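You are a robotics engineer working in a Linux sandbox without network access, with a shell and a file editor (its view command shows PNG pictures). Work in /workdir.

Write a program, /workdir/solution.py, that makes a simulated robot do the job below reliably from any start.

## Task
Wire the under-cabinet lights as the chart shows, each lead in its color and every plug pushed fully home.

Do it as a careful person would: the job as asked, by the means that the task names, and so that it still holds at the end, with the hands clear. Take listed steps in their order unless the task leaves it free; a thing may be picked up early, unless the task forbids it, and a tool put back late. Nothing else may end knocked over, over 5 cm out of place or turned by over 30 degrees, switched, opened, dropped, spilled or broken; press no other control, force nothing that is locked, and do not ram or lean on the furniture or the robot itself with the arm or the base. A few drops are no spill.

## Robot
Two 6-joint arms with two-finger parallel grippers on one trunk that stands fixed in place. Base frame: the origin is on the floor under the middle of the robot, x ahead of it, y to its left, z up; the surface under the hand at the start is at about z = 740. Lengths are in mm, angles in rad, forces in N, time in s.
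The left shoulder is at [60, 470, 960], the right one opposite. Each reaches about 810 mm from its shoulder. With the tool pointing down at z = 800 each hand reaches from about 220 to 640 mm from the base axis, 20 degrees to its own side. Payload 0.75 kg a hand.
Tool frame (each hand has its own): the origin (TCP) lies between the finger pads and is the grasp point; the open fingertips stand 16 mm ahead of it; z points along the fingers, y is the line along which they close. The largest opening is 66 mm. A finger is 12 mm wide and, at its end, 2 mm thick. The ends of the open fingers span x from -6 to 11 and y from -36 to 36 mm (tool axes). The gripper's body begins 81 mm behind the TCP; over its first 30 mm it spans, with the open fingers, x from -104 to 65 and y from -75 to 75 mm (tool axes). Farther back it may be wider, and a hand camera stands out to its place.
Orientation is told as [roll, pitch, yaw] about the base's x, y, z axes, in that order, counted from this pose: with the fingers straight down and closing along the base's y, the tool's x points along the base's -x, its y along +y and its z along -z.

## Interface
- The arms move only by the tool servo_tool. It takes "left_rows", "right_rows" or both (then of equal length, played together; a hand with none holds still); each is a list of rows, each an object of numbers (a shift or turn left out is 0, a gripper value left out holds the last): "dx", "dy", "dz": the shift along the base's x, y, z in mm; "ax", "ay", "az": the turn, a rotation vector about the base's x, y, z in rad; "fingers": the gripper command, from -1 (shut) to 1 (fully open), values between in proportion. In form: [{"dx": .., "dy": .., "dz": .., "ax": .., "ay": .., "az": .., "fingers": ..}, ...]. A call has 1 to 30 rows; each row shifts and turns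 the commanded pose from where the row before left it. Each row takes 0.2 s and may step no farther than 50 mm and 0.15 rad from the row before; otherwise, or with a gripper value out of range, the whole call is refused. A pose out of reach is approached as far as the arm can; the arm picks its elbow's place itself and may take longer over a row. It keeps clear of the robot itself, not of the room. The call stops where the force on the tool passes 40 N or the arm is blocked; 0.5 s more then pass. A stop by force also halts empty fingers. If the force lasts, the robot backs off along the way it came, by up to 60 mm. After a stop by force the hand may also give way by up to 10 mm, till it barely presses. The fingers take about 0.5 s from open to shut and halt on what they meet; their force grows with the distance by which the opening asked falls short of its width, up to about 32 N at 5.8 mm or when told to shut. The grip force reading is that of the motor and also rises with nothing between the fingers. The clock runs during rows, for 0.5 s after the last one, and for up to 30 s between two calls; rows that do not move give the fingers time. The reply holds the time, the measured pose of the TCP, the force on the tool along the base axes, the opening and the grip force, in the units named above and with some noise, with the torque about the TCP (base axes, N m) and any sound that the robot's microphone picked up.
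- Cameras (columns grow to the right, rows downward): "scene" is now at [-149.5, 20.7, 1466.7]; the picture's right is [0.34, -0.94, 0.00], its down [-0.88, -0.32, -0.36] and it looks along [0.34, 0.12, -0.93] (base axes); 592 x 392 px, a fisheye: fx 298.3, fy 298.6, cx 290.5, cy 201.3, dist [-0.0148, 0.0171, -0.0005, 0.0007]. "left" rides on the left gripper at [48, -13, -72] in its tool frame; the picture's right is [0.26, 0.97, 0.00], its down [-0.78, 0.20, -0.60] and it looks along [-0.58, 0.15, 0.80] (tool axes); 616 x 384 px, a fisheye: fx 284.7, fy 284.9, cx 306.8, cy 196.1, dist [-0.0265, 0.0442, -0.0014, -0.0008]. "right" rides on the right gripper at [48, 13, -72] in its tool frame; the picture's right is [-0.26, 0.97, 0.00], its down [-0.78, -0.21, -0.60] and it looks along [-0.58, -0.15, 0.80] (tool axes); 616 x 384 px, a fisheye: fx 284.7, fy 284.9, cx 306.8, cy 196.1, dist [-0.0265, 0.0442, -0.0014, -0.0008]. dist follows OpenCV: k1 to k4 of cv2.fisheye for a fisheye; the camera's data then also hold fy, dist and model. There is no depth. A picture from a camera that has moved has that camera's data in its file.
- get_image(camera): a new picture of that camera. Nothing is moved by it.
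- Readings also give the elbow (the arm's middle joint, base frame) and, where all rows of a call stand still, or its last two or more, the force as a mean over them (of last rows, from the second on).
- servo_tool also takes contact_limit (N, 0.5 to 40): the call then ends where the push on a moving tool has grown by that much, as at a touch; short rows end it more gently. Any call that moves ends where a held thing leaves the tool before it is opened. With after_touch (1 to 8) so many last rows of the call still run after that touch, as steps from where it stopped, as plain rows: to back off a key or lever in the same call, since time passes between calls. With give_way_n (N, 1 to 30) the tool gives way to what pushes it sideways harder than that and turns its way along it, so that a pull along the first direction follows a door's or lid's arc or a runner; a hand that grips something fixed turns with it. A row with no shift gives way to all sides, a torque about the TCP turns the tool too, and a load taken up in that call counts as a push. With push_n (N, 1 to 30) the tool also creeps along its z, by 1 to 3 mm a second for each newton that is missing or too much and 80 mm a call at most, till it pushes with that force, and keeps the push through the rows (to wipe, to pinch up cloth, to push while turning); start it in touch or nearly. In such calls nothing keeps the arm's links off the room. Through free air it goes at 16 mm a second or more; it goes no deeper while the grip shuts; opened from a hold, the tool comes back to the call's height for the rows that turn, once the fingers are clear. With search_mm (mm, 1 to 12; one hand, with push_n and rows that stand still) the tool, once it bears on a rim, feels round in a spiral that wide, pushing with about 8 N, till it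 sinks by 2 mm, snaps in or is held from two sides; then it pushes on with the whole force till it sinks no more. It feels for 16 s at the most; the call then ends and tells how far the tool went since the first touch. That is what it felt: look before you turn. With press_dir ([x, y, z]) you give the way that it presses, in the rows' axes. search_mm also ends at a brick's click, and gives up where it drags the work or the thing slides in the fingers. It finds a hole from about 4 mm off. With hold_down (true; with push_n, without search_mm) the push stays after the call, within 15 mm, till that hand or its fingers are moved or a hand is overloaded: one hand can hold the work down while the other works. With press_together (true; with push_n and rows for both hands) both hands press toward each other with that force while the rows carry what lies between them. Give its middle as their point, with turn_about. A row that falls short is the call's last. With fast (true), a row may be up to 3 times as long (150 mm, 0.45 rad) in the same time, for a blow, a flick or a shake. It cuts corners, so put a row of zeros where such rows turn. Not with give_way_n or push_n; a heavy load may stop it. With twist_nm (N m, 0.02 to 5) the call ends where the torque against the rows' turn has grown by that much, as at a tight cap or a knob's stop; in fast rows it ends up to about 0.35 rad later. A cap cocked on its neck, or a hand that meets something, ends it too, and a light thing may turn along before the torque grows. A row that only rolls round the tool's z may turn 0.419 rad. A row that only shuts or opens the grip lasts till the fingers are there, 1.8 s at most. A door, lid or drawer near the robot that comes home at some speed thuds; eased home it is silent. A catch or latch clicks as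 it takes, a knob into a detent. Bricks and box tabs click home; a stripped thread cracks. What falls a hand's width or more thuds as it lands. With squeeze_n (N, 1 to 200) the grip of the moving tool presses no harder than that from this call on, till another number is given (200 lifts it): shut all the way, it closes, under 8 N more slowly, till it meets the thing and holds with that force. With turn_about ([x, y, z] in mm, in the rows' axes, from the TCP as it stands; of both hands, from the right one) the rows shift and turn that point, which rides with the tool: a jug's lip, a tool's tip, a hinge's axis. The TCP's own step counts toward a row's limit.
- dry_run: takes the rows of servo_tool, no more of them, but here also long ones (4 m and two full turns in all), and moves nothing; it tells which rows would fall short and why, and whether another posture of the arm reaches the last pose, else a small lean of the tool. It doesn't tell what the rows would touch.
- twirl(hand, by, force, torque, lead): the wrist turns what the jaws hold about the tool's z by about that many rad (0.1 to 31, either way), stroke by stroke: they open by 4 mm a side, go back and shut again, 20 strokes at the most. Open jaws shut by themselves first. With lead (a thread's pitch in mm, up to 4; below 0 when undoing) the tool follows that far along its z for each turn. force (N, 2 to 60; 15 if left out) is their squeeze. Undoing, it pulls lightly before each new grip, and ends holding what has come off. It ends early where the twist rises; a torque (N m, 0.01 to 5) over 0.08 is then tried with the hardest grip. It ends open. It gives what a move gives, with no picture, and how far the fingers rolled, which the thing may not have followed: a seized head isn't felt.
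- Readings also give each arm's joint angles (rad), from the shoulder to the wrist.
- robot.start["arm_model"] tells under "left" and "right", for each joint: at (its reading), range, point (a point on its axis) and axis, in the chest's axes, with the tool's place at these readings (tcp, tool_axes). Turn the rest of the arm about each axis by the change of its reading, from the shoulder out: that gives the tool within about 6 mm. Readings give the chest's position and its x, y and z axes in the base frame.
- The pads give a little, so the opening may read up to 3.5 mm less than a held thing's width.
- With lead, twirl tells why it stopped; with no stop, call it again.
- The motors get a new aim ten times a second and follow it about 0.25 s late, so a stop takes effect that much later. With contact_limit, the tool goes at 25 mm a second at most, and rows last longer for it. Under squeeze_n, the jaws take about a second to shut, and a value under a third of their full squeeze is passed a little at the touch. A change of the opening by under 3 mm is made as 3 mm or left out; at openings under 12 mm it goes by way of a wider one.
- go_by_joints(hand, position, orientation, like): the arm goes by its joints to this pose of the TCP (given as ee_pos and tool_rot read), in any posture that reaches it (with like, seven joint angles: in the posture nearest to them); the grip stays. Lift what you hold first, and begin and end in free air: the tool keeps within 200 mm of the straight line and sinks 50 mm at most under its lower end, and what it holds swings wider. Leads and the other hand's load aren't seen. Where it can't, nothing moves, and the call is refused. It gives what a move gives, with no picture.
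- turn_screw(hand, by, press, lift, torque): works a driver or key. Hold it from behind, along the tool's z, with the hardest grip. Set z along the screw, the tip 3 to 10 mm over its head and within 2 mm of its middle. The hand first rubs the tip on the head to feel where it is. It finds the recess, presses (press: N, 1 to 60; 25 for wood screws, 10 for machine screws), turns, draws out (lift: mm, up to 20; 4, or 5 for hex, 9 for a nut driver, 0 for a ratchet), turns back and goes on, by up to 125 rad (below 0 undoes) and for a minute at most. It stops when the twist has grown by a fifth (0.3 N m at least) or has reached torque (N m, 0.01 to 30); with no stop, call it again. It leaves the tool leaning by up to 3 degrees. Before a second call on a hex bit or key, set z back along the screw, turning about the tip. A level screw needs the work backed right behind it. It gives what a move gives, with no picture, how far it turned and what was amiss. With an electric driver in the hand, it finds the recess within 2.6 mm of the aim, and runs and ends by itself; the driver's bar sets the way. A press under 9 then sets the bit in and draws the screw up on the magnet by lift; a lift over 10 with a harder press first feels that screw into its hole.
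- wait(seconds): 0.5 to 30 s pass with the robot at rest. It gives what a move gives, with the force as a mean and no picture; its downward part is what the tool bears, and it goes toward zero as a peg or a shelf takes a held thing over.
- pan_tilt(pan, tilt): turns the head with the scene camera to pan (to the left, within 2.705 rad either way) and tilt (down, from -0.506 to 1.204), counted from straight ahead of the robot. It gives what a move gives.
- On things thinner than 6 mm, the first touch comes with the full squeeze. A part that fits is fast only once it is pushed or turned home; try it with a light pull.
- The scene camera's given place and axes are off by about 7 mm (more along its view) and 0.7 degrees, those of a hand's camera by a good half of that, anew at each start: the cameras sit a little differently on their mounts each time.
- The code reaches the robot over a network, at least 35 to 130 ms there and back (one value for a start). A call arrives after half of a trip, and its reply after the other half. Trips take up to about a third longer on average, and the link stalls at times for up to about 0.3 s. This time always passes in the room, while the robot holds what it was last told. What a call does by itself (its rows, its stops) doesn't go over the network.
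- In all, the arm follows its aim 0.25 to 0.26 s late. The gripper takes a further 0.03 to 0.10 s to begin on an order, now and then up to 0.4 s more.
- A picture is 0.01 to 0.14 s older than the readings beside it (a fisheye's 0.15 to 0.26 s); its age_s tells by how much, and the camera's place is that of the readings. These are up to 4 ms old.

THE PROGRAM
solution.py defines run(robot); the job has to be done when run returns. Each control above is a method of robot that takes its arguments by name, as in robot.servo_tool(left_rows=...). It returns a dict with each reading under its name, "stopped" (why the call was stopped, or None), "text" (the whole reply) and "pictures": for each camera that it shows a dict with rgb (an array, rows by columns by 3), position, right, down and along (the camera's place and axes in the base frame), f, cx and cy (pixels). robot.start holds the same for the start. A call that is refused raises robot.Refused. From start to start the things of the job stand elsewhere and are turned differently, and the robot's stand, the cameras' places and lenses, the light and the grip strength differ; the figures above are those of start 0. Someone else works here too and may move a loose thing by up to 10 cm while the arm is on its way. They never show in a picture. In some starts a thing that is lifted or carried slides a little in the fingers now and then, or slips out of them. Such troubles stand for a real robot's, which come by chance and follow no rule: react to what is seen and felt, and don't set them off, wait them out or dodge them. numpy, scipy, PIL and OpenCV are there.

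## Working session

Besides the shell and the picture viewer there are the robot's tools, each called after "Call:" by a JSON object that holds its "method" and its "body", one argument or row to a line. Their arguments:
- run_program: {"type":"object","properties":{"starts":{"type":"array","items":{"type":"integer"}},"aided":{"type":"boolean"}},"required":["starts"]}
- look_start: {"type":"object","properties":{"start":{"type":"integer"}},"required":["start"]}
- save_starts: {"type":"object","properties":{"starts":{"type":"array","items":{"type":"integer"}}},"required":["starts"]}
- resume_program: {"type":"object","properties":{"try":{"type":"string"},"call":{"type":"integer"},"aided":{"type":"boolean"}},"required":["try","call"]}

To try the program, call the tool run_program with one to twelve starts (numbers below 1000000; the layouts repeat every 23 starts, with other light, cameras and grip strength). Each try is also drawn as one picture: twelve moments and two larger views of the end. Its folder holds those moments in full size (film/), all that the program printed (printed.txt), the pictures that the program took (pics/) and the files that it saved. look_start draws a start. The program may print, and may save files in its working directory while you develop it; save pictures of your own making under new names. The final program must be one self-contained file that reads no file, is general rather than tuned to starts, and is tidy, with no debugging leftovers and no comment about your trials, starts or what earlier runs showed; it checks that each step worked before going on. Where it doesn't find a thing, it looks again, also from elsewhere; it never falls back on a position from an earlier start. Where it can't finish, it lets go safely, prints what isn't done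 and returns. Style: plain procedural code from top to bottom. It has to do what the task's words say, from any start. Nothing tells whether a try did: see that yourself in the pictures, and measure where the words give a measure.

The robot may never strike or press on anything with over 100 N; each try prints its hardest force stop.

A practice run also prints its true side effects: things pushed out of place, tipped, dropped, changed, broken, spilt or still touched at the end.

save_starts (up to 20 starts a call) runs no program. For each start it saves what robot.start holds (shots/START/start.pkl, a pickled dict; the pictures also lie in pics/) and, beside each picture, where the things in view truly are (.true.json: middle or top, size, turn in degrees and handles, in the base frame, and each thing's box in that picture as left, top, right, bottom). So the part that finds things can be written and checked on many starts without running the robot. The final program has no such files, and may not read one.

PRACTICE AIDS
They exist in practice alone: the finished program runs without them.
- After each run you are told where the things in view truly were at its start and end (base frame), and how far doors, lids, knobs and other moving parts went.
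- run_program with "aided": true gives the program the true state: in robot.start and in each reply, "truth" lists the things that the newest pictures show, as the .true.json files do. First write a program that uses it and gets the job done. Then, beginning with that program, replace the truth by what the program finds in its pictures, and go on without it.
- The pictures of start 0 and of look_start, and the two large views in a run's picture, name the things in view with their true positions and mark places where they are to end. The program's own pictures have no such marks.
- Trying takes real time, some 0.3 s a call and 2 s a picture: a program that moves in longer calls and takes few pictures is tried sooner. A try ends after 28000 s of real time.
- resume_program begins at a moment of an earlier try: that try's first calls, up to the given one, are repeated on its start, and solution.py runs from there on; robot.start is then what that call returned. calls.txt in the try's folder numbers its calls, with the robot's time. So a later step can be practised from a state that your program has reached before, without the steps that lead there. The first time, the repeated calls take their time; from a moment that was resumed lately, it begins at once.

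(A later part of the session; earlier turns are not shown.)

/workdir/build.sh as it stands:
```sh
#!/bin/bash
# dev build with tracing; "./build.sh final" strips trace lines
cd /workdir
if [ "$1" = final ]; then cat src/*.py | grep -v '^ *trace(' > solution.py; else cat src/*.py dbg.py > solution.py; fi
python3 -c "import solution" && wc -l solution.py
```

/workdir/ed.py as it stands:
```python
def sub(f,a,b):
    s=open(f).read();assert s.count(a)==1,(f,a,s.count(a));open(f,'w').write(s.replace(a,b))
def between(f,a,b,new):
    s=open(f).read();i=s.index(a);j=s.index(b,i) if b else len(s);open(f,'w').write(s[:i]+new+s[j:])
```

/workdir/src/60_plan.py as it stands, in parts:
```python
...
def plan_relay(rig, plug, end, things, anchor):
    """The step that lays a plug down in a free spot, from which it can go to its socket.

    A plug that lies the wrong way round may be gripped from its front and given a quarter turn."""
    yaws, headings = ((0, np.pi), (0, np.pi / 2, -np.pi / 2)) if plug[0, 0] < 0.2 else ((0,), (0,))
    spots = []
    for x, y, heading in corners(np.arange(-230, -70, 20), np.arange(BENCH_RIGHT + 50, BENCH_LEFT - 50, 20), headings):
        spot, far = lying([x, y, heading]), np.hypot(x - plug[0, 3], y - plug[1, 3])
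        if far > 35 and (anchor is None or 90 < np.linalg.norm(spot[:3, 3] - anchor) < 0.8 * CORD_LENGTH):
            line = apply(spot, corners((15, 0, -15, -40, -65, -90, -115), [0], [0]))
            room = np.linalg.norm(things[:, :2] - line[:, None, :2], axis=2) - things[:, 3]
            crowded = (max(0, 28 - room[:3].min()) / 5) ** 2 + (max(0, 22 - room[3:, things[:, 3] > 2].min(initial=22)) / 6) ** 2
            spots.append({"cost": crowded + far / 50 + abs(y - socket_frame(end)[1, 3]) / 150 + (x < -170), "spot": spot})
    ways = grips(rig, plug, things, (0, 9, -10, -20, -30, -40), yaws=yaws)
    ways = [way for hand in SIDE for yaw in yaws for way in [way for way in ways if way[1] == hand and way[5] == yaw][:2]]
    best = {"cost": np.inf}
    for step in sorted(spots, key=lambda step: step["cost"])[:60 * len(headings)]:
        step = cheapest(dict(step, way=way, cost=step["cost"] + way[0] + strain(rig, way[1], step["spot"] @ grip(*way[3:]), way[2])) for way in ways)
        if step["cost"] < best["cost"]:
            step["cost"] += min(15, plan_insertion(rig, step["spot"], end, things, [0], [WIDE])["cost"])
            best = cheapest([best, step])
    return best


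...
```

View /workdir/v/a.png

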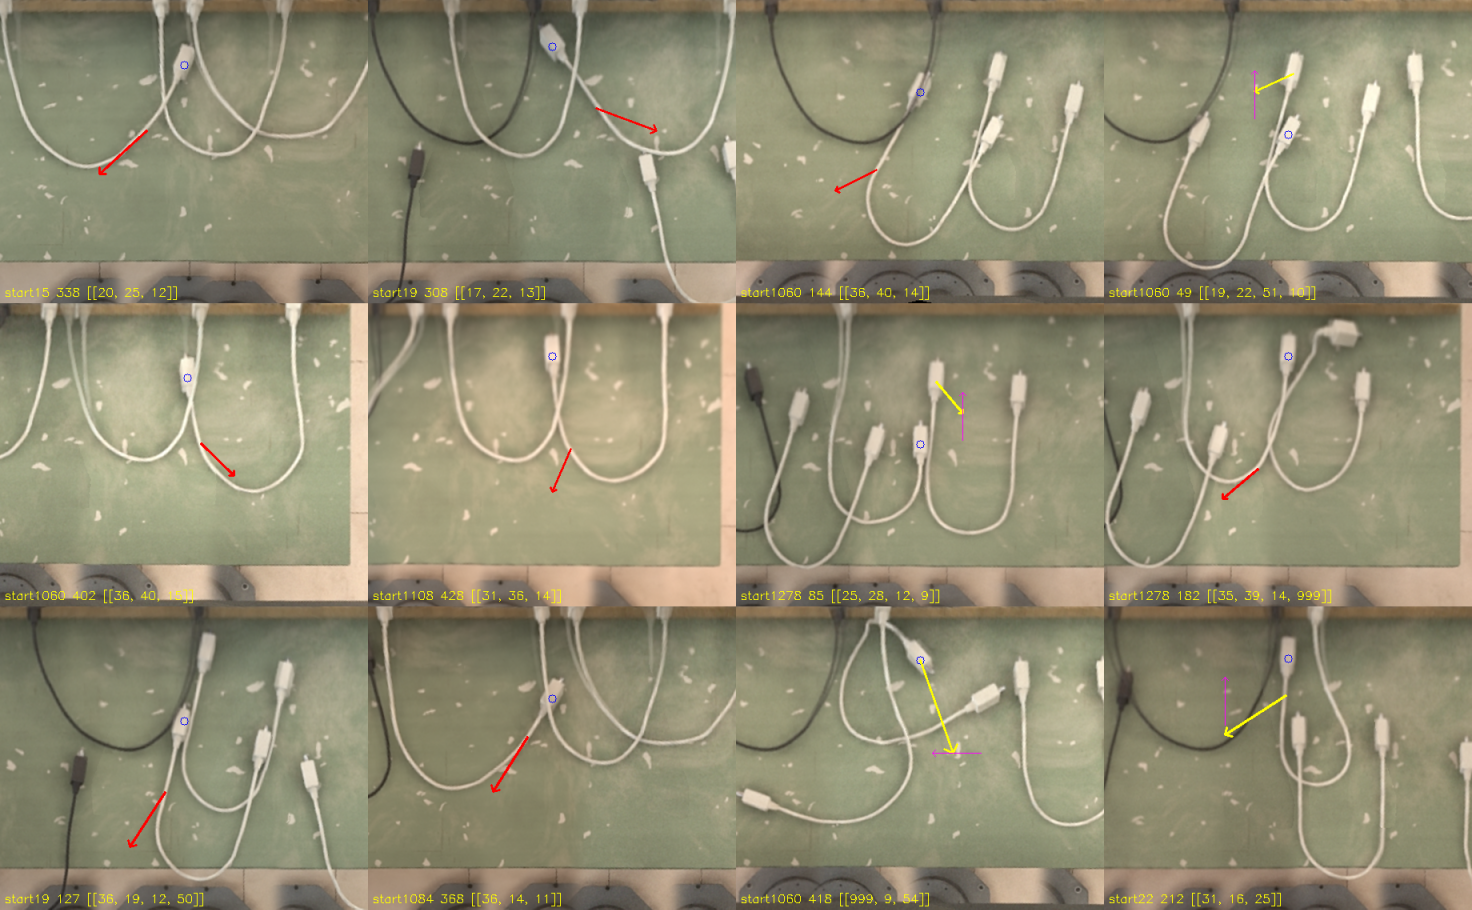

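```bash
cd /workdir && python3 - <<'EOF'
from ed import *
sub('src/60_plan.py','(0, np.pi / 2, -np.pi / 2))','(0, np.copysign(np.pi / 2, plug[1, 0])))')
EOF
./build.sh
```

```text
1425 solution.py
```

Call:
{"method": "run_program", "body": {
  "starts": [2313,2302,2304,2303,2315,2319,2322,2316,2305,2318,2310,2317]
}}

```text
start 2313: the program ran to its end; ended at 644 s after 597 calls; force stops 3, the hardest at 40 N; side effects: none; picture: runs/026_start2313/film.png
truly, at the start (base frame, mm): black lead middle [300.0, 298.0, 743.0]; black plug middle [401.0, 353.0, 747.0], turned -84.0 degrees; black plug middle [403.0, 263.0, 747.0], turned -84.0 degrees; black lead middle [354.0, 120.0, 743.0]; black plug middle [447.0, 191.0, 747.0], turned -74.0 degrees; black plug middle [458.0, 101.0, 747.0], turned -74.0 degrees; white lead middle [316.0, 36.0, 745.0]; white plug middle [431.0, 48.0, 747.0], turned -107.0 degrees; white plug middle [395.0, -36.0, 747.0], turned -104.0 degrees; white lead middle [295.0, -39.0, 743.0]; white plug middle [396.0, 10.0, 747.0], turned -89.0 degrees; white plug middle [397.0, -83.0, 747.0], turned -90.0 degrees; white lead middle [354.0, -135.0, 743.0]; white plug middle [464.0, -100.0, 747.0], turned -95.0 degrees; white plug middle [450.0, -189.0, 747.0], turned -95.0 degrees; wiring chart middle [734.0, 147.0, 873.0], turned -87.0 degrees
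truly, at the end (base frame, mm): black lead middle [424.0, 339.0, 755.0]; black plug middle [526.0, 385.0, 772.0], turned -90.0 degrees; black plug middle [526.0, 295.0, 772.0], turned -90.0 degrees; black lead middle [433.0, 164.0, 755.0]; black plug middle [526.0, 255.0, 772.0], turned -90.0 degrees; black plug middle [525.0, 76.0, 771.0], turned -90.0 degrees; white lead middle [428.0, 98.0, 756.0]; white plug middle [526.0, 165.0, 772.0], turned -90.0 degrees; white plug middle [526.0, 32.0, 772.0], turned -91.0 degrees; white lead middle [428.0, -66.0, 755.0]; white plug middle [525.0, -2.0, 771.0], turned -90.0 degrees; white plug middle [526.0, -130.0, 772.0], turned -90.0 degrees; white lead middle [435.0, -136.0, 755.0]; white plug middle [525.0, -36.0, 771.0], turned -89.0 degrees; white plug middle [526.0, -235.0, 772.0], turned -90.0 degrees; wiring chart middle [734.0, 147.0, 873.0], turned -87.0 degrees

start 2302: the program ran to its end; ended at 844 s after 722 calls; force stops 0; side effects: none; picture: runs/026_start2302/film.png
truly, at the start (base frame, mm): black lead middle [253.0, 366.0, 738.0]; black plug middle [366.0, 341.0, 747.0], turned -126.0 degrees; black plug middle [308.0, 272.0, 747.0], turned -126.0 degrees; black lead middle [285.0, 194.0, 743.0]; black plug middle [401.0, 181.0, 747.0], turned -118.0 degrees; black plug middle [347.0, 108.0, 747.0], turned -118.0 degrees; white lead middle [286.0, 1.0, 743.0]; white plug middle [398.0, -9.0, 747.0], turned -118.0 degrees; white plug middle [352.0, -87.0, 747.0], turned -118.0 degrees; white lead middle [305.0, -107.0, 743.0]; white plug middle [419.0, -91.0, 747.0], turned -104.0 degrees; white plug middle [387.0, -176.0, 747.0], turned -104.0 degrees; white lead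 middle [316.0, -273.0, 743.0]; white plug middle [418.0, -222.0, 747.0], turned -86.0 degrees; white plug middle [419.0, -312.0, 747.0], turned -86.0 degrees
truly, at the end (base frame, mm): black lead middle [374.0, 240.0, 756.0]; black plug middle [476.0, 285.0, 772.0], turned -90.0 degrees; black plug middle [475.0, 195.0, 772.0], turned -91.0 degrees; black lead middle [383.0, 65.0, 757.0]; black plug middle [476.0, 155.0, 772.0], turned -90.0 degrees; black plug middle [475.0, -24.0, 772.0], turned -92.0 degrees; white lead middle [378.0, -2.0, 756.0]; white plug middle [476.0, 65.0, 772.0], turned -90.0 degrees; white plug middle [476.0, -68.0, 772.0], turned -90.0 degrees; white lead middle [378.0, -168.0, 755.0]; white plug middle [476.0, -102.0, 772.0], turned -90.0 degrees; white plug middle [476.0, -230.0, 772.0], turned -90.0 degrees; white lead middle [385.0, -236.0, 759.0]; white plug middle [476.0, -136.0, 772.0], turned -90.0 degrees; white plug middle [476.0, -335.0, 772.0], turned -90.0 degrees; wiring chart middle [733.0, -136.0, 873.0], turned -93.0 degrees

start 2304: the program ran to its end; ended at 766 s after 665 calls; force stops 0; side effects: none; picture: runs/026_start2304/film.png
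truly, at the start (base frame, mm): black lead middle [256.0, 245.0, 741.0]; black plug middle [356.0, 302.0, 747.0], turned -83.0 degrees; black plug middle [360.0, 212.0, 747.0], turned -83.0 degrees; black lead middle [267.0, 72.0, 742.0]; black plug middle [379.0, 105.0, 747.0], turned -95.0 degrees; black plug middle [357.0, 16.0, 747.0], turned -95.0 degrees; white lead middle [385.0, 102.0, 743.0]; white plug middle [481.0, 161.0, 747.0], turned -82.0 degrees; white plug middle [490.0, 72.0, 747.0], turned -82.0 degrees; white lead middle [373.0, -79.0, 743.0]; white plug middle [429.0, 21.0, 747.0], turned -51.0 degrees; white plug middle [477.0, -55.0, 747.0], turned -51.0 degrees; white lead middle [385.0, -208.0, 743.0]; white plug middle [491.0, -165.0, 747.0], turned -91.0 degrees; white plug middle [484.0, -255.0, 747.0], turned -91.0 degrees; wiring chart middle [758.0, -78.0, 873.0], turned -90.0 degrees
truly, at the end (base frame, mm): black lead middle [424.0, 289.0, 756.0]; black plug middle [526.0, 335.0, 772.0], turned -90.0 degrees; black plug middle [526.0, 245.0, 772.0], turned -90.0 degrees; black lead middle [435.0, 102.0, 760.0]; black plug middle [526.0, 205.0, 772.0], turned -89.0 degrees; black plug middle [526.0, 26.0, 772.0], turned -90.0 degrees; white lead middle [432.0, 68.0, 757.0]; white plug middle [526.0, 115.0, 772.0], turned -90.0 degrees; white plug middle [525.0, -17.0, 772.0], turned -93.0 degrees; white lead middle [428.0, -118.0, 755.0]; white plug middle [525.0, -52.0, 772.0], turned -89.0 degrees; white plug middle [525.0, -180.0, 772.0], turned -90.0 degrees; white lead middle [435.0, -185.0, 754.0]; white plug middle [526.0, -86.0, 771.0], turned -90.0 degrees; white plug middle [526.0, -285.0, 772.0], turned -90.0 degrees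; wiring chart middle [758.0, -78.0, 873.0], turned -90.0 degrees

start 2303: the program ran to its end; ended at 744 s after 642 calls; force stops 2, the hardest at 40 N; side effects: none; picture: runs/026_start2303/film.png
truly, at the start (base frame, mm): black lead middle [359.0, 469.0, 743.0]; black plug middle [474.0, 457.0, 747.0], turned -119.0 degrees; black plug middle [424.0, 381.0, 747.0], turned -119.0 degrees; black lead middle [393.0, 262.0, 743.0]; black plug middle [488.0, 330.0, 747.0], turned -76.0 degrees; black plug middle [496.0, 240.0, 747.0], turned -76.0 degrees; white lead middle [330.0, 15.0, 744.0]; white plug middle [421.0, 82.0, 747.0], turned -77.0 degrees; white plug middle [437.0, -7.0, 747.0], turned -77.0 degrees; white lead middle [339.0, 51.0, 743.0]; white plug middle [429.0, 123.0, 747.0], turned -73.0 degrees; white plug middle [444.0, 34.0, 747.0], turned -74.0 degrees; white lead middle [328.0, -183.0, 743.0]; white plug middle [427.0, -124.0, 747.0], turned -82.0 degrees; white plug middle [434.0, -214.0, 747.0], turned -82.0 degrees
truly, at the end (base frame, mm): black lead middle [424.0, 387.0, 755.0]; black plug middle [526.0, 435.0, 772.0], turned -90.0 degrees; black plug middle [526.0, 345.0, 772.0], turned -90.0 degrees; black lead middle [433.0, 214.0, 757.0]; black plug middle [526.0, 305.0, 772.0], turned -90.0 degrees; black plug middle [526.0, 126.0, 772.0], turned -90.0 degrees; white lead middle [428.0, -14.0, 755.0]; white plug middle [525.0, 48.0, 772.0], turned -91.0 degrees; white plug middle [525.0, -80.0, 771.0], turned -90.0 degrees; white lead middle [428.0, 147.0, 754.0]; white plug middle [526.0, 215.0, 772.0], turned -90.0 degrees; white plug middle [526.0, 82.0, 772.0], turned -90.0 degrees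; white lead middle [435.0, -85.0, 755.0]; white plug middle [526.0, 14.0, 772.0], turned -90.0 degrees; white plug middle [526.0, -185.0, 772.0], turned -90.0 degrees; wiring chart middle [780.0, 59.0, 873.0], turned -102.0 degrees

start 2315: the program ran to its end; ended at 806 s after 646 calls; force stops 1, the hardest at 40 N; side effects: none; picture: runs/026_start2315/film.png
truly, at the start (base frame, mm): black lead middle [262.0, 401.0, 742.0]; black plug middle [354.0, 469.0, 747.0], turned -76.0 degrees; black plug middle [369.0, 380.0, 747.0], turned -76.0 degrees; black lead middle [372.0, 331.0, 743.0]; black plug middle [478.0, 387.0, 747.0], turned -87.0 degrees; black plug middle [468.0, 296.0, 747.0], turned -87.0 degrees; white lead middle [341.0, 104.0, 744.0]; white plug middle [444.0, 160.0, 747.0], turned -81.0 degrees; white plug middle [441.0, 71.0, 747.0], turned -83.0 degrees; white lead middle [334.0, 105.0, 746.0]; white plug middle [449.0, 120.0, 747.0], turned -104.0 degrees; white plug middle [415.0, 35.0, 747.0], turned -104.0 degrees; white lead middle [266.0, -140.0, 742.0]; white plug middle [370.0, -92.0, 747.0], turned -88.0 degrees; white plug middle [368.0, -182.0, 747.0], turned -88.0 degrees; wiring chart middle [773.0, 98.0, 873.0], turned -91.0 degrees
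truly, at the end (base frame, mm): black lead middle [424.0, 387.0, 756.0]; black plug middle [526.0, 435.0, 772.0], turned -90.0 degrees; black plug middle [526.0, 345.0, 772.0], turned -90.0 degrees; black lead middle [433.0, 210.0, 758.0]; black plug middle [526.0, 305.0, 772.0], turned -90.0 degrees; black plug middle [526.0, 126.0, 772.0], turned -90.0 degrees; white lead middle [428.0, 148.0, 755.0]; white plug middle [526.0, 215.0, 772.0], turned -90.0 degrees; white plug middle [526.0, 82.0, 772.0], turned -90.0 degrees; white lead middle [428.0, -15.0, 756.0]; white plug middle [526.0, 48.0, 772.0], turned -91.0 degrees; white plug middle [526.0, -80.0, 772.0], turned -90.0 degrees; white lead middle [435.0, -87.0, 755.0]; white plug middle [525.0, 13.0, 772.0], turned -87.0 degrees; white plug middle [526.0, -185.0, 772.0], turned -90.0 degrees; wiring chart middle [773.0, 98.0, 873.0], turned -91.0 degrees

start 2319: the program ran to its end; ended at 801 s after 702 calls; force stops 1, the hardest at 40 N; side effects: none; picture: runs/026_start2319/film.png
truly, at the start (base frame, mm): black lead middle [237.0, 188.0, 737.0]; black plug middle [340.0, 240.0, 747.0], turned -86.0 degrees; black plug middle [339.0, 150.0, 747.0], turned -86.0 degrees; black lead middle [355.0, 177.0, 743.0]; black plug middle [474.0, 182.0, 747.0], turned -112.0 degrees; black plug middle [427.0, 104.0, 747.0], turned -112.0 degrees; white lead middle [307.0, -26.0, 743.0]; white plug middle [418.0, -6.0, 747.0], turned -103.0 degrees; white plug middle [394.0, -93.0, 747.0], turned -103.0 degrees; white lead middle [383.0, -53.0, 743.0]; white plug middle [496.0, -33.0, 747.0], turned -103.0 degrees; white plug middle [467.0, -119.0, 747.0], turned -103.0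 degrees; white lead middle [269.0, -211.0, 742.0]; white plug middle [363.0, -145.0, 747.0], turned -78.0 degrees; white plug middle [377.0, -234.0, 747.0], turned -78.0 degrees
truly, at the end (base frame, mm): black lead middle [424.0, 239.0, 756.0]; black plug middle [526.0, 285.0, 772.0], turned -90.0 degrees; black plug middle [526.0, 195.0, 772.0], turned -90.0 degrees; black lead middle [434.0, 62.0, 756.0]; black plug middle [526.0, 155.0, 772.0], turned -90.0 degrees; black plug middle [526.0, -24.0, 772.0], turned -92.0 degrees; white lead middle [428.0, -2.0, 755.0]; white plug middle [526.0, 65.0, 772.0], turned -90.0 degrees; white plug middle [525.0, -68.0, 771.0], turned -90.0 degrees; white lead middle [428.0, -168.0, 755.0]; white plug middle [526.0, -102.0, 772.0], turned -90.0 degrees; white plug middle [526.0, -230.0, 772.0], turned -90.0 degrees; white lead middle [435.0, -236.0, 759.0]; white plug middle [526.0, -136.0, 772.0], turned -90.0 degrees; white plug middle [526.0, -335.0, 772.0], turned -90.0 degrees; wiring chart middle [738.0, -141.0, 873.0], turned -92.0 degrees

start 2322: the program ran to its end; ended at 728 s after 643 calls; force stops 1, the hardest at 40 N; side effects: none; picture: runs/026_start2322/film.png
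truly, at the start (base frame, mm): black lead middle [369.0, 255.0, 743.0]; black plug middle [482.0, 276.0, 747.0], turned -101.0 degrees; black plug middle [458.0, 189.0, 747.0], turned -101.0 degrees; black lead middle [273.0, 145.0, 742.0]; black plug middle [379.0, 195.0, 747.0], turned -86.0 degrees; black plug middle [370.0, 105.0, 747.0], turned -86.0 degrees; white lead middle [307.0, -46.0, 743.0]; white plug middle [409.0, 1.0, 747.0], turned -88.0 degrees; white plug middle [407.0, -90.0, 747.0], turned -89.0 degrees; white lead middle [387.0, -35.0, 743.0]; white plug middle [492.0, 12.0, 747.0], turned -88.0 degrees; white plug middle [485.0, -78.0, 747.0], turned -89.0 degrees; white lead middle [278.0, -228.0, 743.0]; white plug middle [383.0, -182.0, 747.0], turned -89.0 degrees; white plug middle [379.0, -272.0, 747.0], turned -89.0 degrees
truly, at the end (base frame, mm): black lead middle [424.0, 291.0, 756.0]; black plug middle [526.0, 335.0, 772.0], turned -90.0 degrees; black plug middle [526.0, 245.0, 772.0], turned -90.0 degrees; black lead middle [433.0, 113.0, 758.0]; black plug middle [526.0, 205.0, 772.0], turned -90.0 degrees; black plug middle [526.0, 26.0, 772.0], turned -90.0 degrees; white lead middle [428.0, -116.0, 756.0]; white plug middle [526.0, -52.0, 772.0], turned -90.0 degrees; white plug middle [526.0, -180.0, 772.0], turned -90.0 degrees; white lead middle [428.0, 47.0, 755.0]; white plug middle [526.0, 115.0, 772.0], turned -90.0 degrees; white plug middle [525.0, -18.0, 771.0], turned -90.0 degrees; white lead middle [434.0, -186.0, 758.0]; white plug middle [525.0, -86.0, 771.0], turned -90.0 degrees; white plug middle [526.0, -285.0, 772.0], turned -90.0 degrees; wiring chart middle [772.0, -37.0, 873.0], turned -93.0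 degrees

start 2316: the program ran to its end; ended at 765 s after 656 calls; force stops 1, the hardest at 40 N; side effects: none; picture: runs/026_start2316/film.png
truly, at the start (base frame, mm): black lead middle [301.0, 317.0, 743.0]; black plug middle [400.0, 377.0, 747.0], turned -82.0 degrees; black plug middle [406.0, 286.0, 747.0], turned -82.0 degrees; black lead middle [304.0, 198.0, 743.0]; black plug middle [420.0, 192.0, 747.0], turned -114.0 degrees; black plug middle [370.0, 116.0, 747.0], turned -114.0 degrees; white lead middle [348.0, 54.0, 743.0]; white plug middle [444.0, 112.0, 747.0], turned -81.0 degrees; white plug middle [453.0, 23.0, 747.0], turned -82.0 degrees; white lead middle [336.0, 25.0, 744.0]; white plug middle [447.0, 57.0, 747.0], turned -96.0 degrees; white plug middle [427.0, -32.0, 747.0], turned -96.0 degrees; white lead middle [287.0, -151.0, 743.0]; white plug middle [396.0, -113.0, 747.0], turned -94.0 degrees; white plug middle [384.0, -203.0, 747.0], turned -94.0 degrees
truly, at the end (base frame, mm): black lead middle [424.0, 287.0, 755.0]; black plug middle [526.0, 335.0, 772.0], turned -90.0 degrees; black plug middle [526.0, 245.0, 772.0], turned -90.0 degrees; black lead middle [433.0, 114.0, 757.0]; black plug middle [526.0, 205.0, 772.0], turned -90.0 degrees; black plug middle [526.0, 26.0, 772.0], turned -91.0 degrees; white lead middle [428.0, 46.0, 755.0]; white plug middle [526.0, 115.0, 772.0], turned -90.0 degrees; white plug middle [525.0, -18.0, 772.0], turned -89.0 degrees; white lead middle [428.0, -118.0, 755.0]; white plug middle [525.0, -52.0, 771.0], turned -90.0 degrees; white plug middle [526.0, -180.0, 772.0], turned -90.0 degrees; white lead middle [435.0, -188.0, 758.0]; white plug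 middle [526.0, -86.0, 772.0], turned -90.0 degrees; white plug middle [526.0, -285.0, 772.0], turned -90.0 degrees; wiring chart middle [750.0, 75.0, 873.0], turned -84.0 degrees

start 2305: the program ran to its end; ended at 667 s after 563 calls; force stops 0; side effects: none; picture: runs/026_start2305/film.png
truly, at the start (base frame, mm): black lead middle [253.0, 390.0, 743.0]; black plug middle [345.0, 460.0, 747.0], turned -75.0 degrees; black plug middle [361.0, 371.0, 747.0], turned -75.0 degrees; black lead middle [267.0, 290.0, 743.0]; black plug middle [384.0, 293.0, 747.0], turned -110.0 degrees; black plug middle [340.0, 213.0, 747.0], turned -110.0 degrees; white lead middle [328.0, 193.0, 743.0]; white plug middle [439.0, 179.0, 747.0], turned -120.0 degrees; white plug middle [391.0, 103.0, 747.0], turned -120.0 degrees; white lead middle [285.0, -33.0, 743.0]; white plug middle [367.0, 48.0, 747.0], turned -68.0 degrees; white plug middle [392.0, -39.0, 747.0], turned -68.0 degrees; white lead middle [257.0, -155.0, 743.0]; white plug middle [356.0, -96.0, 747.0], turned -82.0 degrees; white plug middle [363.0, -185.0, 747.0], turned -82.0 degrees; wiring chart middle [747.0, 63.0, 873.0], turned -90.0 degrees
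truly, at the end (base frame, mm): black lead middle [374.0, 387.0, 756.0]; black plug middle [476.0, 435.0, 772.0], turned -90.0 degrees; black plug middle [476.0, 345.0, 772.0], turned -90.0 degrees; black lead middle [383.0, 214.0, 758.0]; black plug middle [476.0, 305.0, 772.0], turned -90.0 degrees; black plug middle [476.0, 126.0, 772.0], turned -90.0 degrees; white lead middle [378.0, 149.0, 755.0]; white plug middle [476.0, 215.0, 772.0], turned -90.0 degrees; white plug middle [476.0, 82.0, 772.0], turned -90.0 degrees; white lead middle [378.0, -17.0, 756.0]; white plug middle [476.0, 48.0, 772.0], turned -90.0 degrees; white plug middle [476.0, -80.0, 772.0], turned -90.0 degrees; white lead middle [385.0, -86.0, 758.0]; white plug middle [476.0, 14.0, 772.0], turned -90.0 degrees; white plug middle [476.0, -185.0, 772.0], turned -90.0 degrees; wiring chart middle [747.0, 63.0, 873.0], turned -90.0 degrees

start 2318: the program ran to its end; ended at 700 s after 579 calls; force stops 0; side effects: none; picture: runs/026_start2318/film.png
truly, at the start (base frame, mm): black lead middle [285.0, 305.0, 743.0]; black plug middle [401.0, 312.0, 747.0], turned -109.0 degrees; black plug middle [365.0, 229.0, 747.0], turned -109.0 degrees; black lead middle [318.0, 86.0, 744.0]; black plug middle [390.0, 178.0, 747.0], turned -60.0 degrees; black plug middle [423.0, 93.0, 747.0], turned -59.0 degrees; white lead middle [312.0, -22.0, 745.0]; white plug middle [375.0, 14.0, 747.0], turned -64.0 degrees; white plug middle [411.0, -69.0, 747.0], turned -64.0 degrees; white lead middle [260.0, -184.0, 743.0]; white plug middle [338.0, -100.0, 747.0], turned -65.0 degrees; white plug middle [367.0, -186.0, 747.0], turned -65.0 degrees; white lead middle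 [237.0, -336.0, 743.0]; white plug middle [329.0, -268.0, 747.0], turned -77.0 degrees; white plug middle [345.0, -357.0, 747.0], turned -77.0 degrees; wiring chart middle [706.0, -71.0, 873.0], turned -90.0 degrees
truly, at the end (base frame, mm): black lead middle [374.0, 238.0, 756.0]; black plug middle [476.0, 285.0, 772.0], turned -90.0 degrees; black plug middle [476.0, 195.0, 772.0], turned -90.0 degrees; black lead middle [383.0, 64.0, 756.0]; black plug middle [476.0, 155.0, 772.0], turned -90.0 degrees; black plug middle [475.0, -23.0, 772.0], turned -92.0 degrees; white lead middle [419.0, 35.0, 764.0]; white plug middle [475.0, 65.0, 771.0], turned -90.0 degrees; white plug middle [476.0, -68.0, 772.0], turned -90.0 degrees; white lead middle [378.0, -167.0, 755.0]; white plug middle [476.0, -102.0, 772.0], turned -90.0 degrees; white plug middle [476.0, -230.0, 772.0], turned -90.0 degrees; white lead middle [385.0, -236.0, 759.0]; white plug middle [476.0, -136.0, 772.0], turned -90.0 degrees; white plug middle [476.0, -335.0, 772.0], turned -90.0 degrees; wiring chart middle [706.0, -71.0, 873.0], turned -90.0 degrees

start 2310: the program ran to its end; ended at 886 s after 775 calls; force stops 2, the hardest at 40 N; side effects: none; picture: runs/026_start2310/film.png
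truly, at the start (base frame, mm): black lead middle [302.0, 270.0, 743.0]; black plug middle [399.0, 332.0, 747.0], turned -80.0 degrees; black plug middle [408.0, 242.0, 747.0], turned -80.0 degrees; black lead middle [343.0, 60.0, 743.0]; black plug middle [460.0, 70.0, 747.0], turned -106.0 degrees; black plug middle [421.0, -12.0, 747.0], turned -106.0 degrees; white lead middle [383.0, -48.0, 743.0]; white plug middle [478.0, 13.0, 747.0], turned -81.0 degrees; white plug middle [489.0, -76.0, 747.0], turned -81.0 degrees; white lead middle [327.0, -182.0, 743.0]; white plug middle [434.0, -138.0, 747.0], turned -90.0 degrees; white plug middle [424.0, -228.0, 747.0], turned -90.0 degrees; white lead middle [313.0, -240.0, 744.0]; white plug middle [415.0, -188.0, 747.0], turned -86.0 degrees; white plug middle [416.0, -278.0, 747.0], turned -86.0 degrees
truly, at the end (base frame, mm): black lead middle [424.0, 237.0, 756.0]; black plug middle [526.0, 285.0, 772.0], turned -90.0 degrees; black plug middle [526.0, 195.0, 772.0], turned -90.0 degrees; black lead middle [434.0, 64.0, 756.0]; black plug middle [526.0, 155.0, 772.0], turned -90.0 degrees; black plug middle [526.0, -24.0, 772.0], turned -89.0 degrees; white lead middle [428.0, -1.0, 756.0]; white plug middle [526.0, 65.0, 772.0], turned -90.0 degrees; white plug middle [526.0, -68.0, 772.0], turned -90.0 degrees; white lead middle [428.0, -168.0, 755.0]; white plug middle [525.0, -102.0, 772.0], turned -89.0 degrees; white plug middle [526.0, -230.0, 772.0], turned -90.0 degrees; white lead middle [435.0, -236.0, 759.0]; white plug middle [526.0, -136.0, 772.0], turned -90.0 degrees; white plug middle [526.0, -335.0, 772.0], turned -90.0 degrees; wiring chart middle [755.0, 14.0, 873.0], turned -91.0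 degrees

start 2317: the program ran to its end; ended at 663 s after 576 calls; force stops 2, the hardest at 40 N; side effects: none; picture: runs/026_start2317/film.png
truly, at the start (base frame, mm): black lead middle [362.0, 398.0, 743.0]; black plug middle [458.0, 467.0, 747.0], turned -77.0 degrees; black plug middle [467.0, 376.0, 747.0], turned -77.0 degrees; black lead middle [327.0, 316.0, 744.0]; black plug middle [435.0, 299.0, 747.0], turned -122.0 degrees; black plug middle [395.0, 230.0, 747.0], turned -124.0 degrees; white lead middle [371.0, 144.0, 743.0]; white plug middle [480.0, 172.0, 747.0], turned -98.0 degrees; white plug middle [463.0, 84.0, 747.0], turned -98.0 degrees; white lead middle [378.0, -13.0, 743.0]; white plug middle [484.0, 30.0, 747.0], turned -90.0 degrees; white plug middle [474.0, -60.0, 747.0], turned -90.0 degrees; white lead middle [269.0, -99.0, 742.0]; white plug middle [384.0, -90.0, 747.0], turned -109.0 degrees; white plug middle [350.0, -174.0, 747.0], turned -109.0 degrees
truly, at the end (base frame, mm): black lead middle [424.0, 388.0, 756.0]; black plug middle [526.0, 435.0, 772.0], turned -90.0 degrees; black plug middle [526.0, 345.0, 772.0], turned -90.0 degrees; black lead middle [433.0, 214.0, 758.0]; black plug middle [526.0, 305.0, 772.0], turned -90.0 degrees; black plug middle [526.0, 126.0, 772.0], turned -90.0 degrees; white lead middle [428.0, 149.0, 755.0]; white plug middle [526.0, 215.0, 772.0], turned -90.0 degrees; white plug middle [525.0, 82.0, 771.0], turned -90.0 degrees; white lead middle [428.0, -20.0, 755.0]; white plug middle [526.0, 48.0, 772.0], turned -90.0 degrees; white plug middle [526.0, -80.0, 772.0], turned -90.0 degrees; white lead middle [434.0, -86.0, 758.0]; white plug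 middle [526.0, 14.0, 772.0], turned -89.0 degrees; white plug middle [526.0, -185.0, 772.0], turned -90.0 degrees; wiring chart middle [785.0, 88.0, 873.0], turned -104.0 degrees
```

```bash
cd /workdir && cp -r src src_bak_026 && cat build.sh && wc -l src/*.py && python3 sm.py 026 | awk '/^==/{r=$2} /RELAY|CLEAR|DRAW|FAIL|NOWAY/{print r,$0}' | cut -c1-220
```

```text
#!/bin/bash
# dev build with tracing; "./build.sh final" strips trace lines
cd /workdir
if [ "$1" = final ]; then cat src/*.py | grep -v '^ *trace(' > solution.py; else cat src/*.py dbg.py > solution.py; fi
python3 -c "import solution" && wc -l solution.py
   51 src/00_head.py
   76 src/10_geom.py
  177 src/20_edges.py
   52 src/25_fingers.py
   26 src/30_rail.py
  184 src/40_arm.py
   97 src/50_plug.py
  128 src/55_cable.py
  162 src/60_plan.py
  310 src/70_act.py
  117 src/80_main.py
 1380 total
runs/026_start2302 132 L5 o[36, 40, 13] li1 [-91.  61.] l c13 p20 DRAW[-175.  109.][-22.  45.] shut1.8 drawn1.8
runs/026_start2302 162 L5 o[19, 21, 41, 10] sp1 [-137.  -17.] r c10 p20 CLEAR[-90.  20.] o[19, 21, 41, 10] sp1 [-137.  -17.] r c10 p20 CLEAR[-90.  20.]
runs/026_start2302 372 L5 o[25, 10, 11] sp2 [-86.  19.] r c10 p20 a-40 RELAY[-90. -40.] shut2.1 back59
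runs/026_start2302 506 L5 o[36, 40, 15] sp3 [ -71. -153.] r c15 p14 DRAW[-142. -168.][-35. -36.] shut2.1 drawn2.1
runs/026_start2303 178 L5 m0.38 o[36, 11, 11] li2 [-101.  -89.] r c11 p20 a-40 RELAY[ -90. -140.] shut2.0 back45
runs/026_start2303 308 L5 o[36, 20, 11] sp1 [-93. -45.] l c11 p20 DRAW[-135.  -21.][-61.  34.] shut1.8 drawn1.8
runs/026_start2303 453 L5 o[14, 16, 12] spIN [-44. 157.] l c12 p20 DRAW[-145.  141.][-30.   4.]! shut17.8 drawn17.8
runs/026_start2304 326 L5 o[10, 7, 10] sp2 [-108.   37.] r c7 p20 a-20 RELAY[-110.    0.] back29
runs/026_start2304 467 L5 o[27, 32, 14] sp3 [ -49. -147.] r c14 p14 DRAW[-151. -167.][-46.  20.] shut2.1 drawn2.1
runs/026_start2305 370 L5 o[10, 7, 12] spIN [-142.  117.] l c7 p20 a-10 RELAY[-110.   80.] back30
runs/026_start2310 82 L5 o[18, 16, 14, 12] spIN [-120.   57.] r c12 p26 CLEAR[-90.  20.] down[0.1 0.9 2.8]
runs/026_start2310 118 L5 spIN [-150.   13.] r c2 p20 a3 SLID(136 -2.6 -3 0.55>0.27) | -0.2 -0.2 e[-0.3  1.2 -1.2] | -0.1 -0.1 e[-0.5  1.7 -3.4] | -0.1 -0.0 e[-0.3  1.6 -2.3] | -0.6 -0.4 e[-1.7 -0.5 -5.1] FAIL
runs/026_start2310 209 L5 spIN [-146.   13.] l c4 p26 sight(216 21 0.72 z3) held(225 0.17) held(228 0.17) | -1.8! -0.8 e[-0.8 -0.2  0.1] held(243 0.30) held(246 0.22) | -1.0 -0.8 e[-1.2 -0.7 -0.9] held(258 0.28) | -0.7 -
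runs/026_start2315 220 L5 m0.04 o[20, 6, 10] sp2 [-70.  28.] l c6 p20 RELAY[-130.  -60.]
runs/026_start2316 299 L5 o[37, 8, 13] sp2 [-91.  59.] r c8 p20 a-20 RELAY[-130.  -20.] back40
runs/026_start2316 445 L5 sp3 [-144.  -94.] r c1 p20 a3 held(457 0.09) FAIL
runs/026_start2317 187 L5 o[9, 9, 11] sp2 [-55. -52.] l c9 p20 a-30 RELAY[-90. -40.] shut2.1
runs/026_start2318 177 L5 o[36, 12, 16] li1 [-90.  71.] l c12 p20 a-40 n RELAY[-90. 120.] shut1.9 back56
runs/026_start2319 130 L5 o[36, 19, 12, 50] li1 [-116.   59.] l c12 p20 DRAW[-194.   81.][-59.  38.] shut2.2 drawn2.2
runs/026_start2319 354 L5 o[18, 24, 13] sp2 [-41.  27.] r c13 p20 DRAW[-107.  -19.][-25. -66.] shut2.6 drawn2.6
runs/026_start2319 481 L5 o[17, 15, 12] sp3 [-169.  -81.] r c12 p20 DRAW[-186. -136.][-21. -67.] NOT(484) NOT(484) shut1.6 drawn1.6
runs/026_start2322 535 L5 o[36, 9, 12] diIN [-82. 209.] l c9 p20 a-30 RELAY[-110.  240.] shut2.0 back45
```

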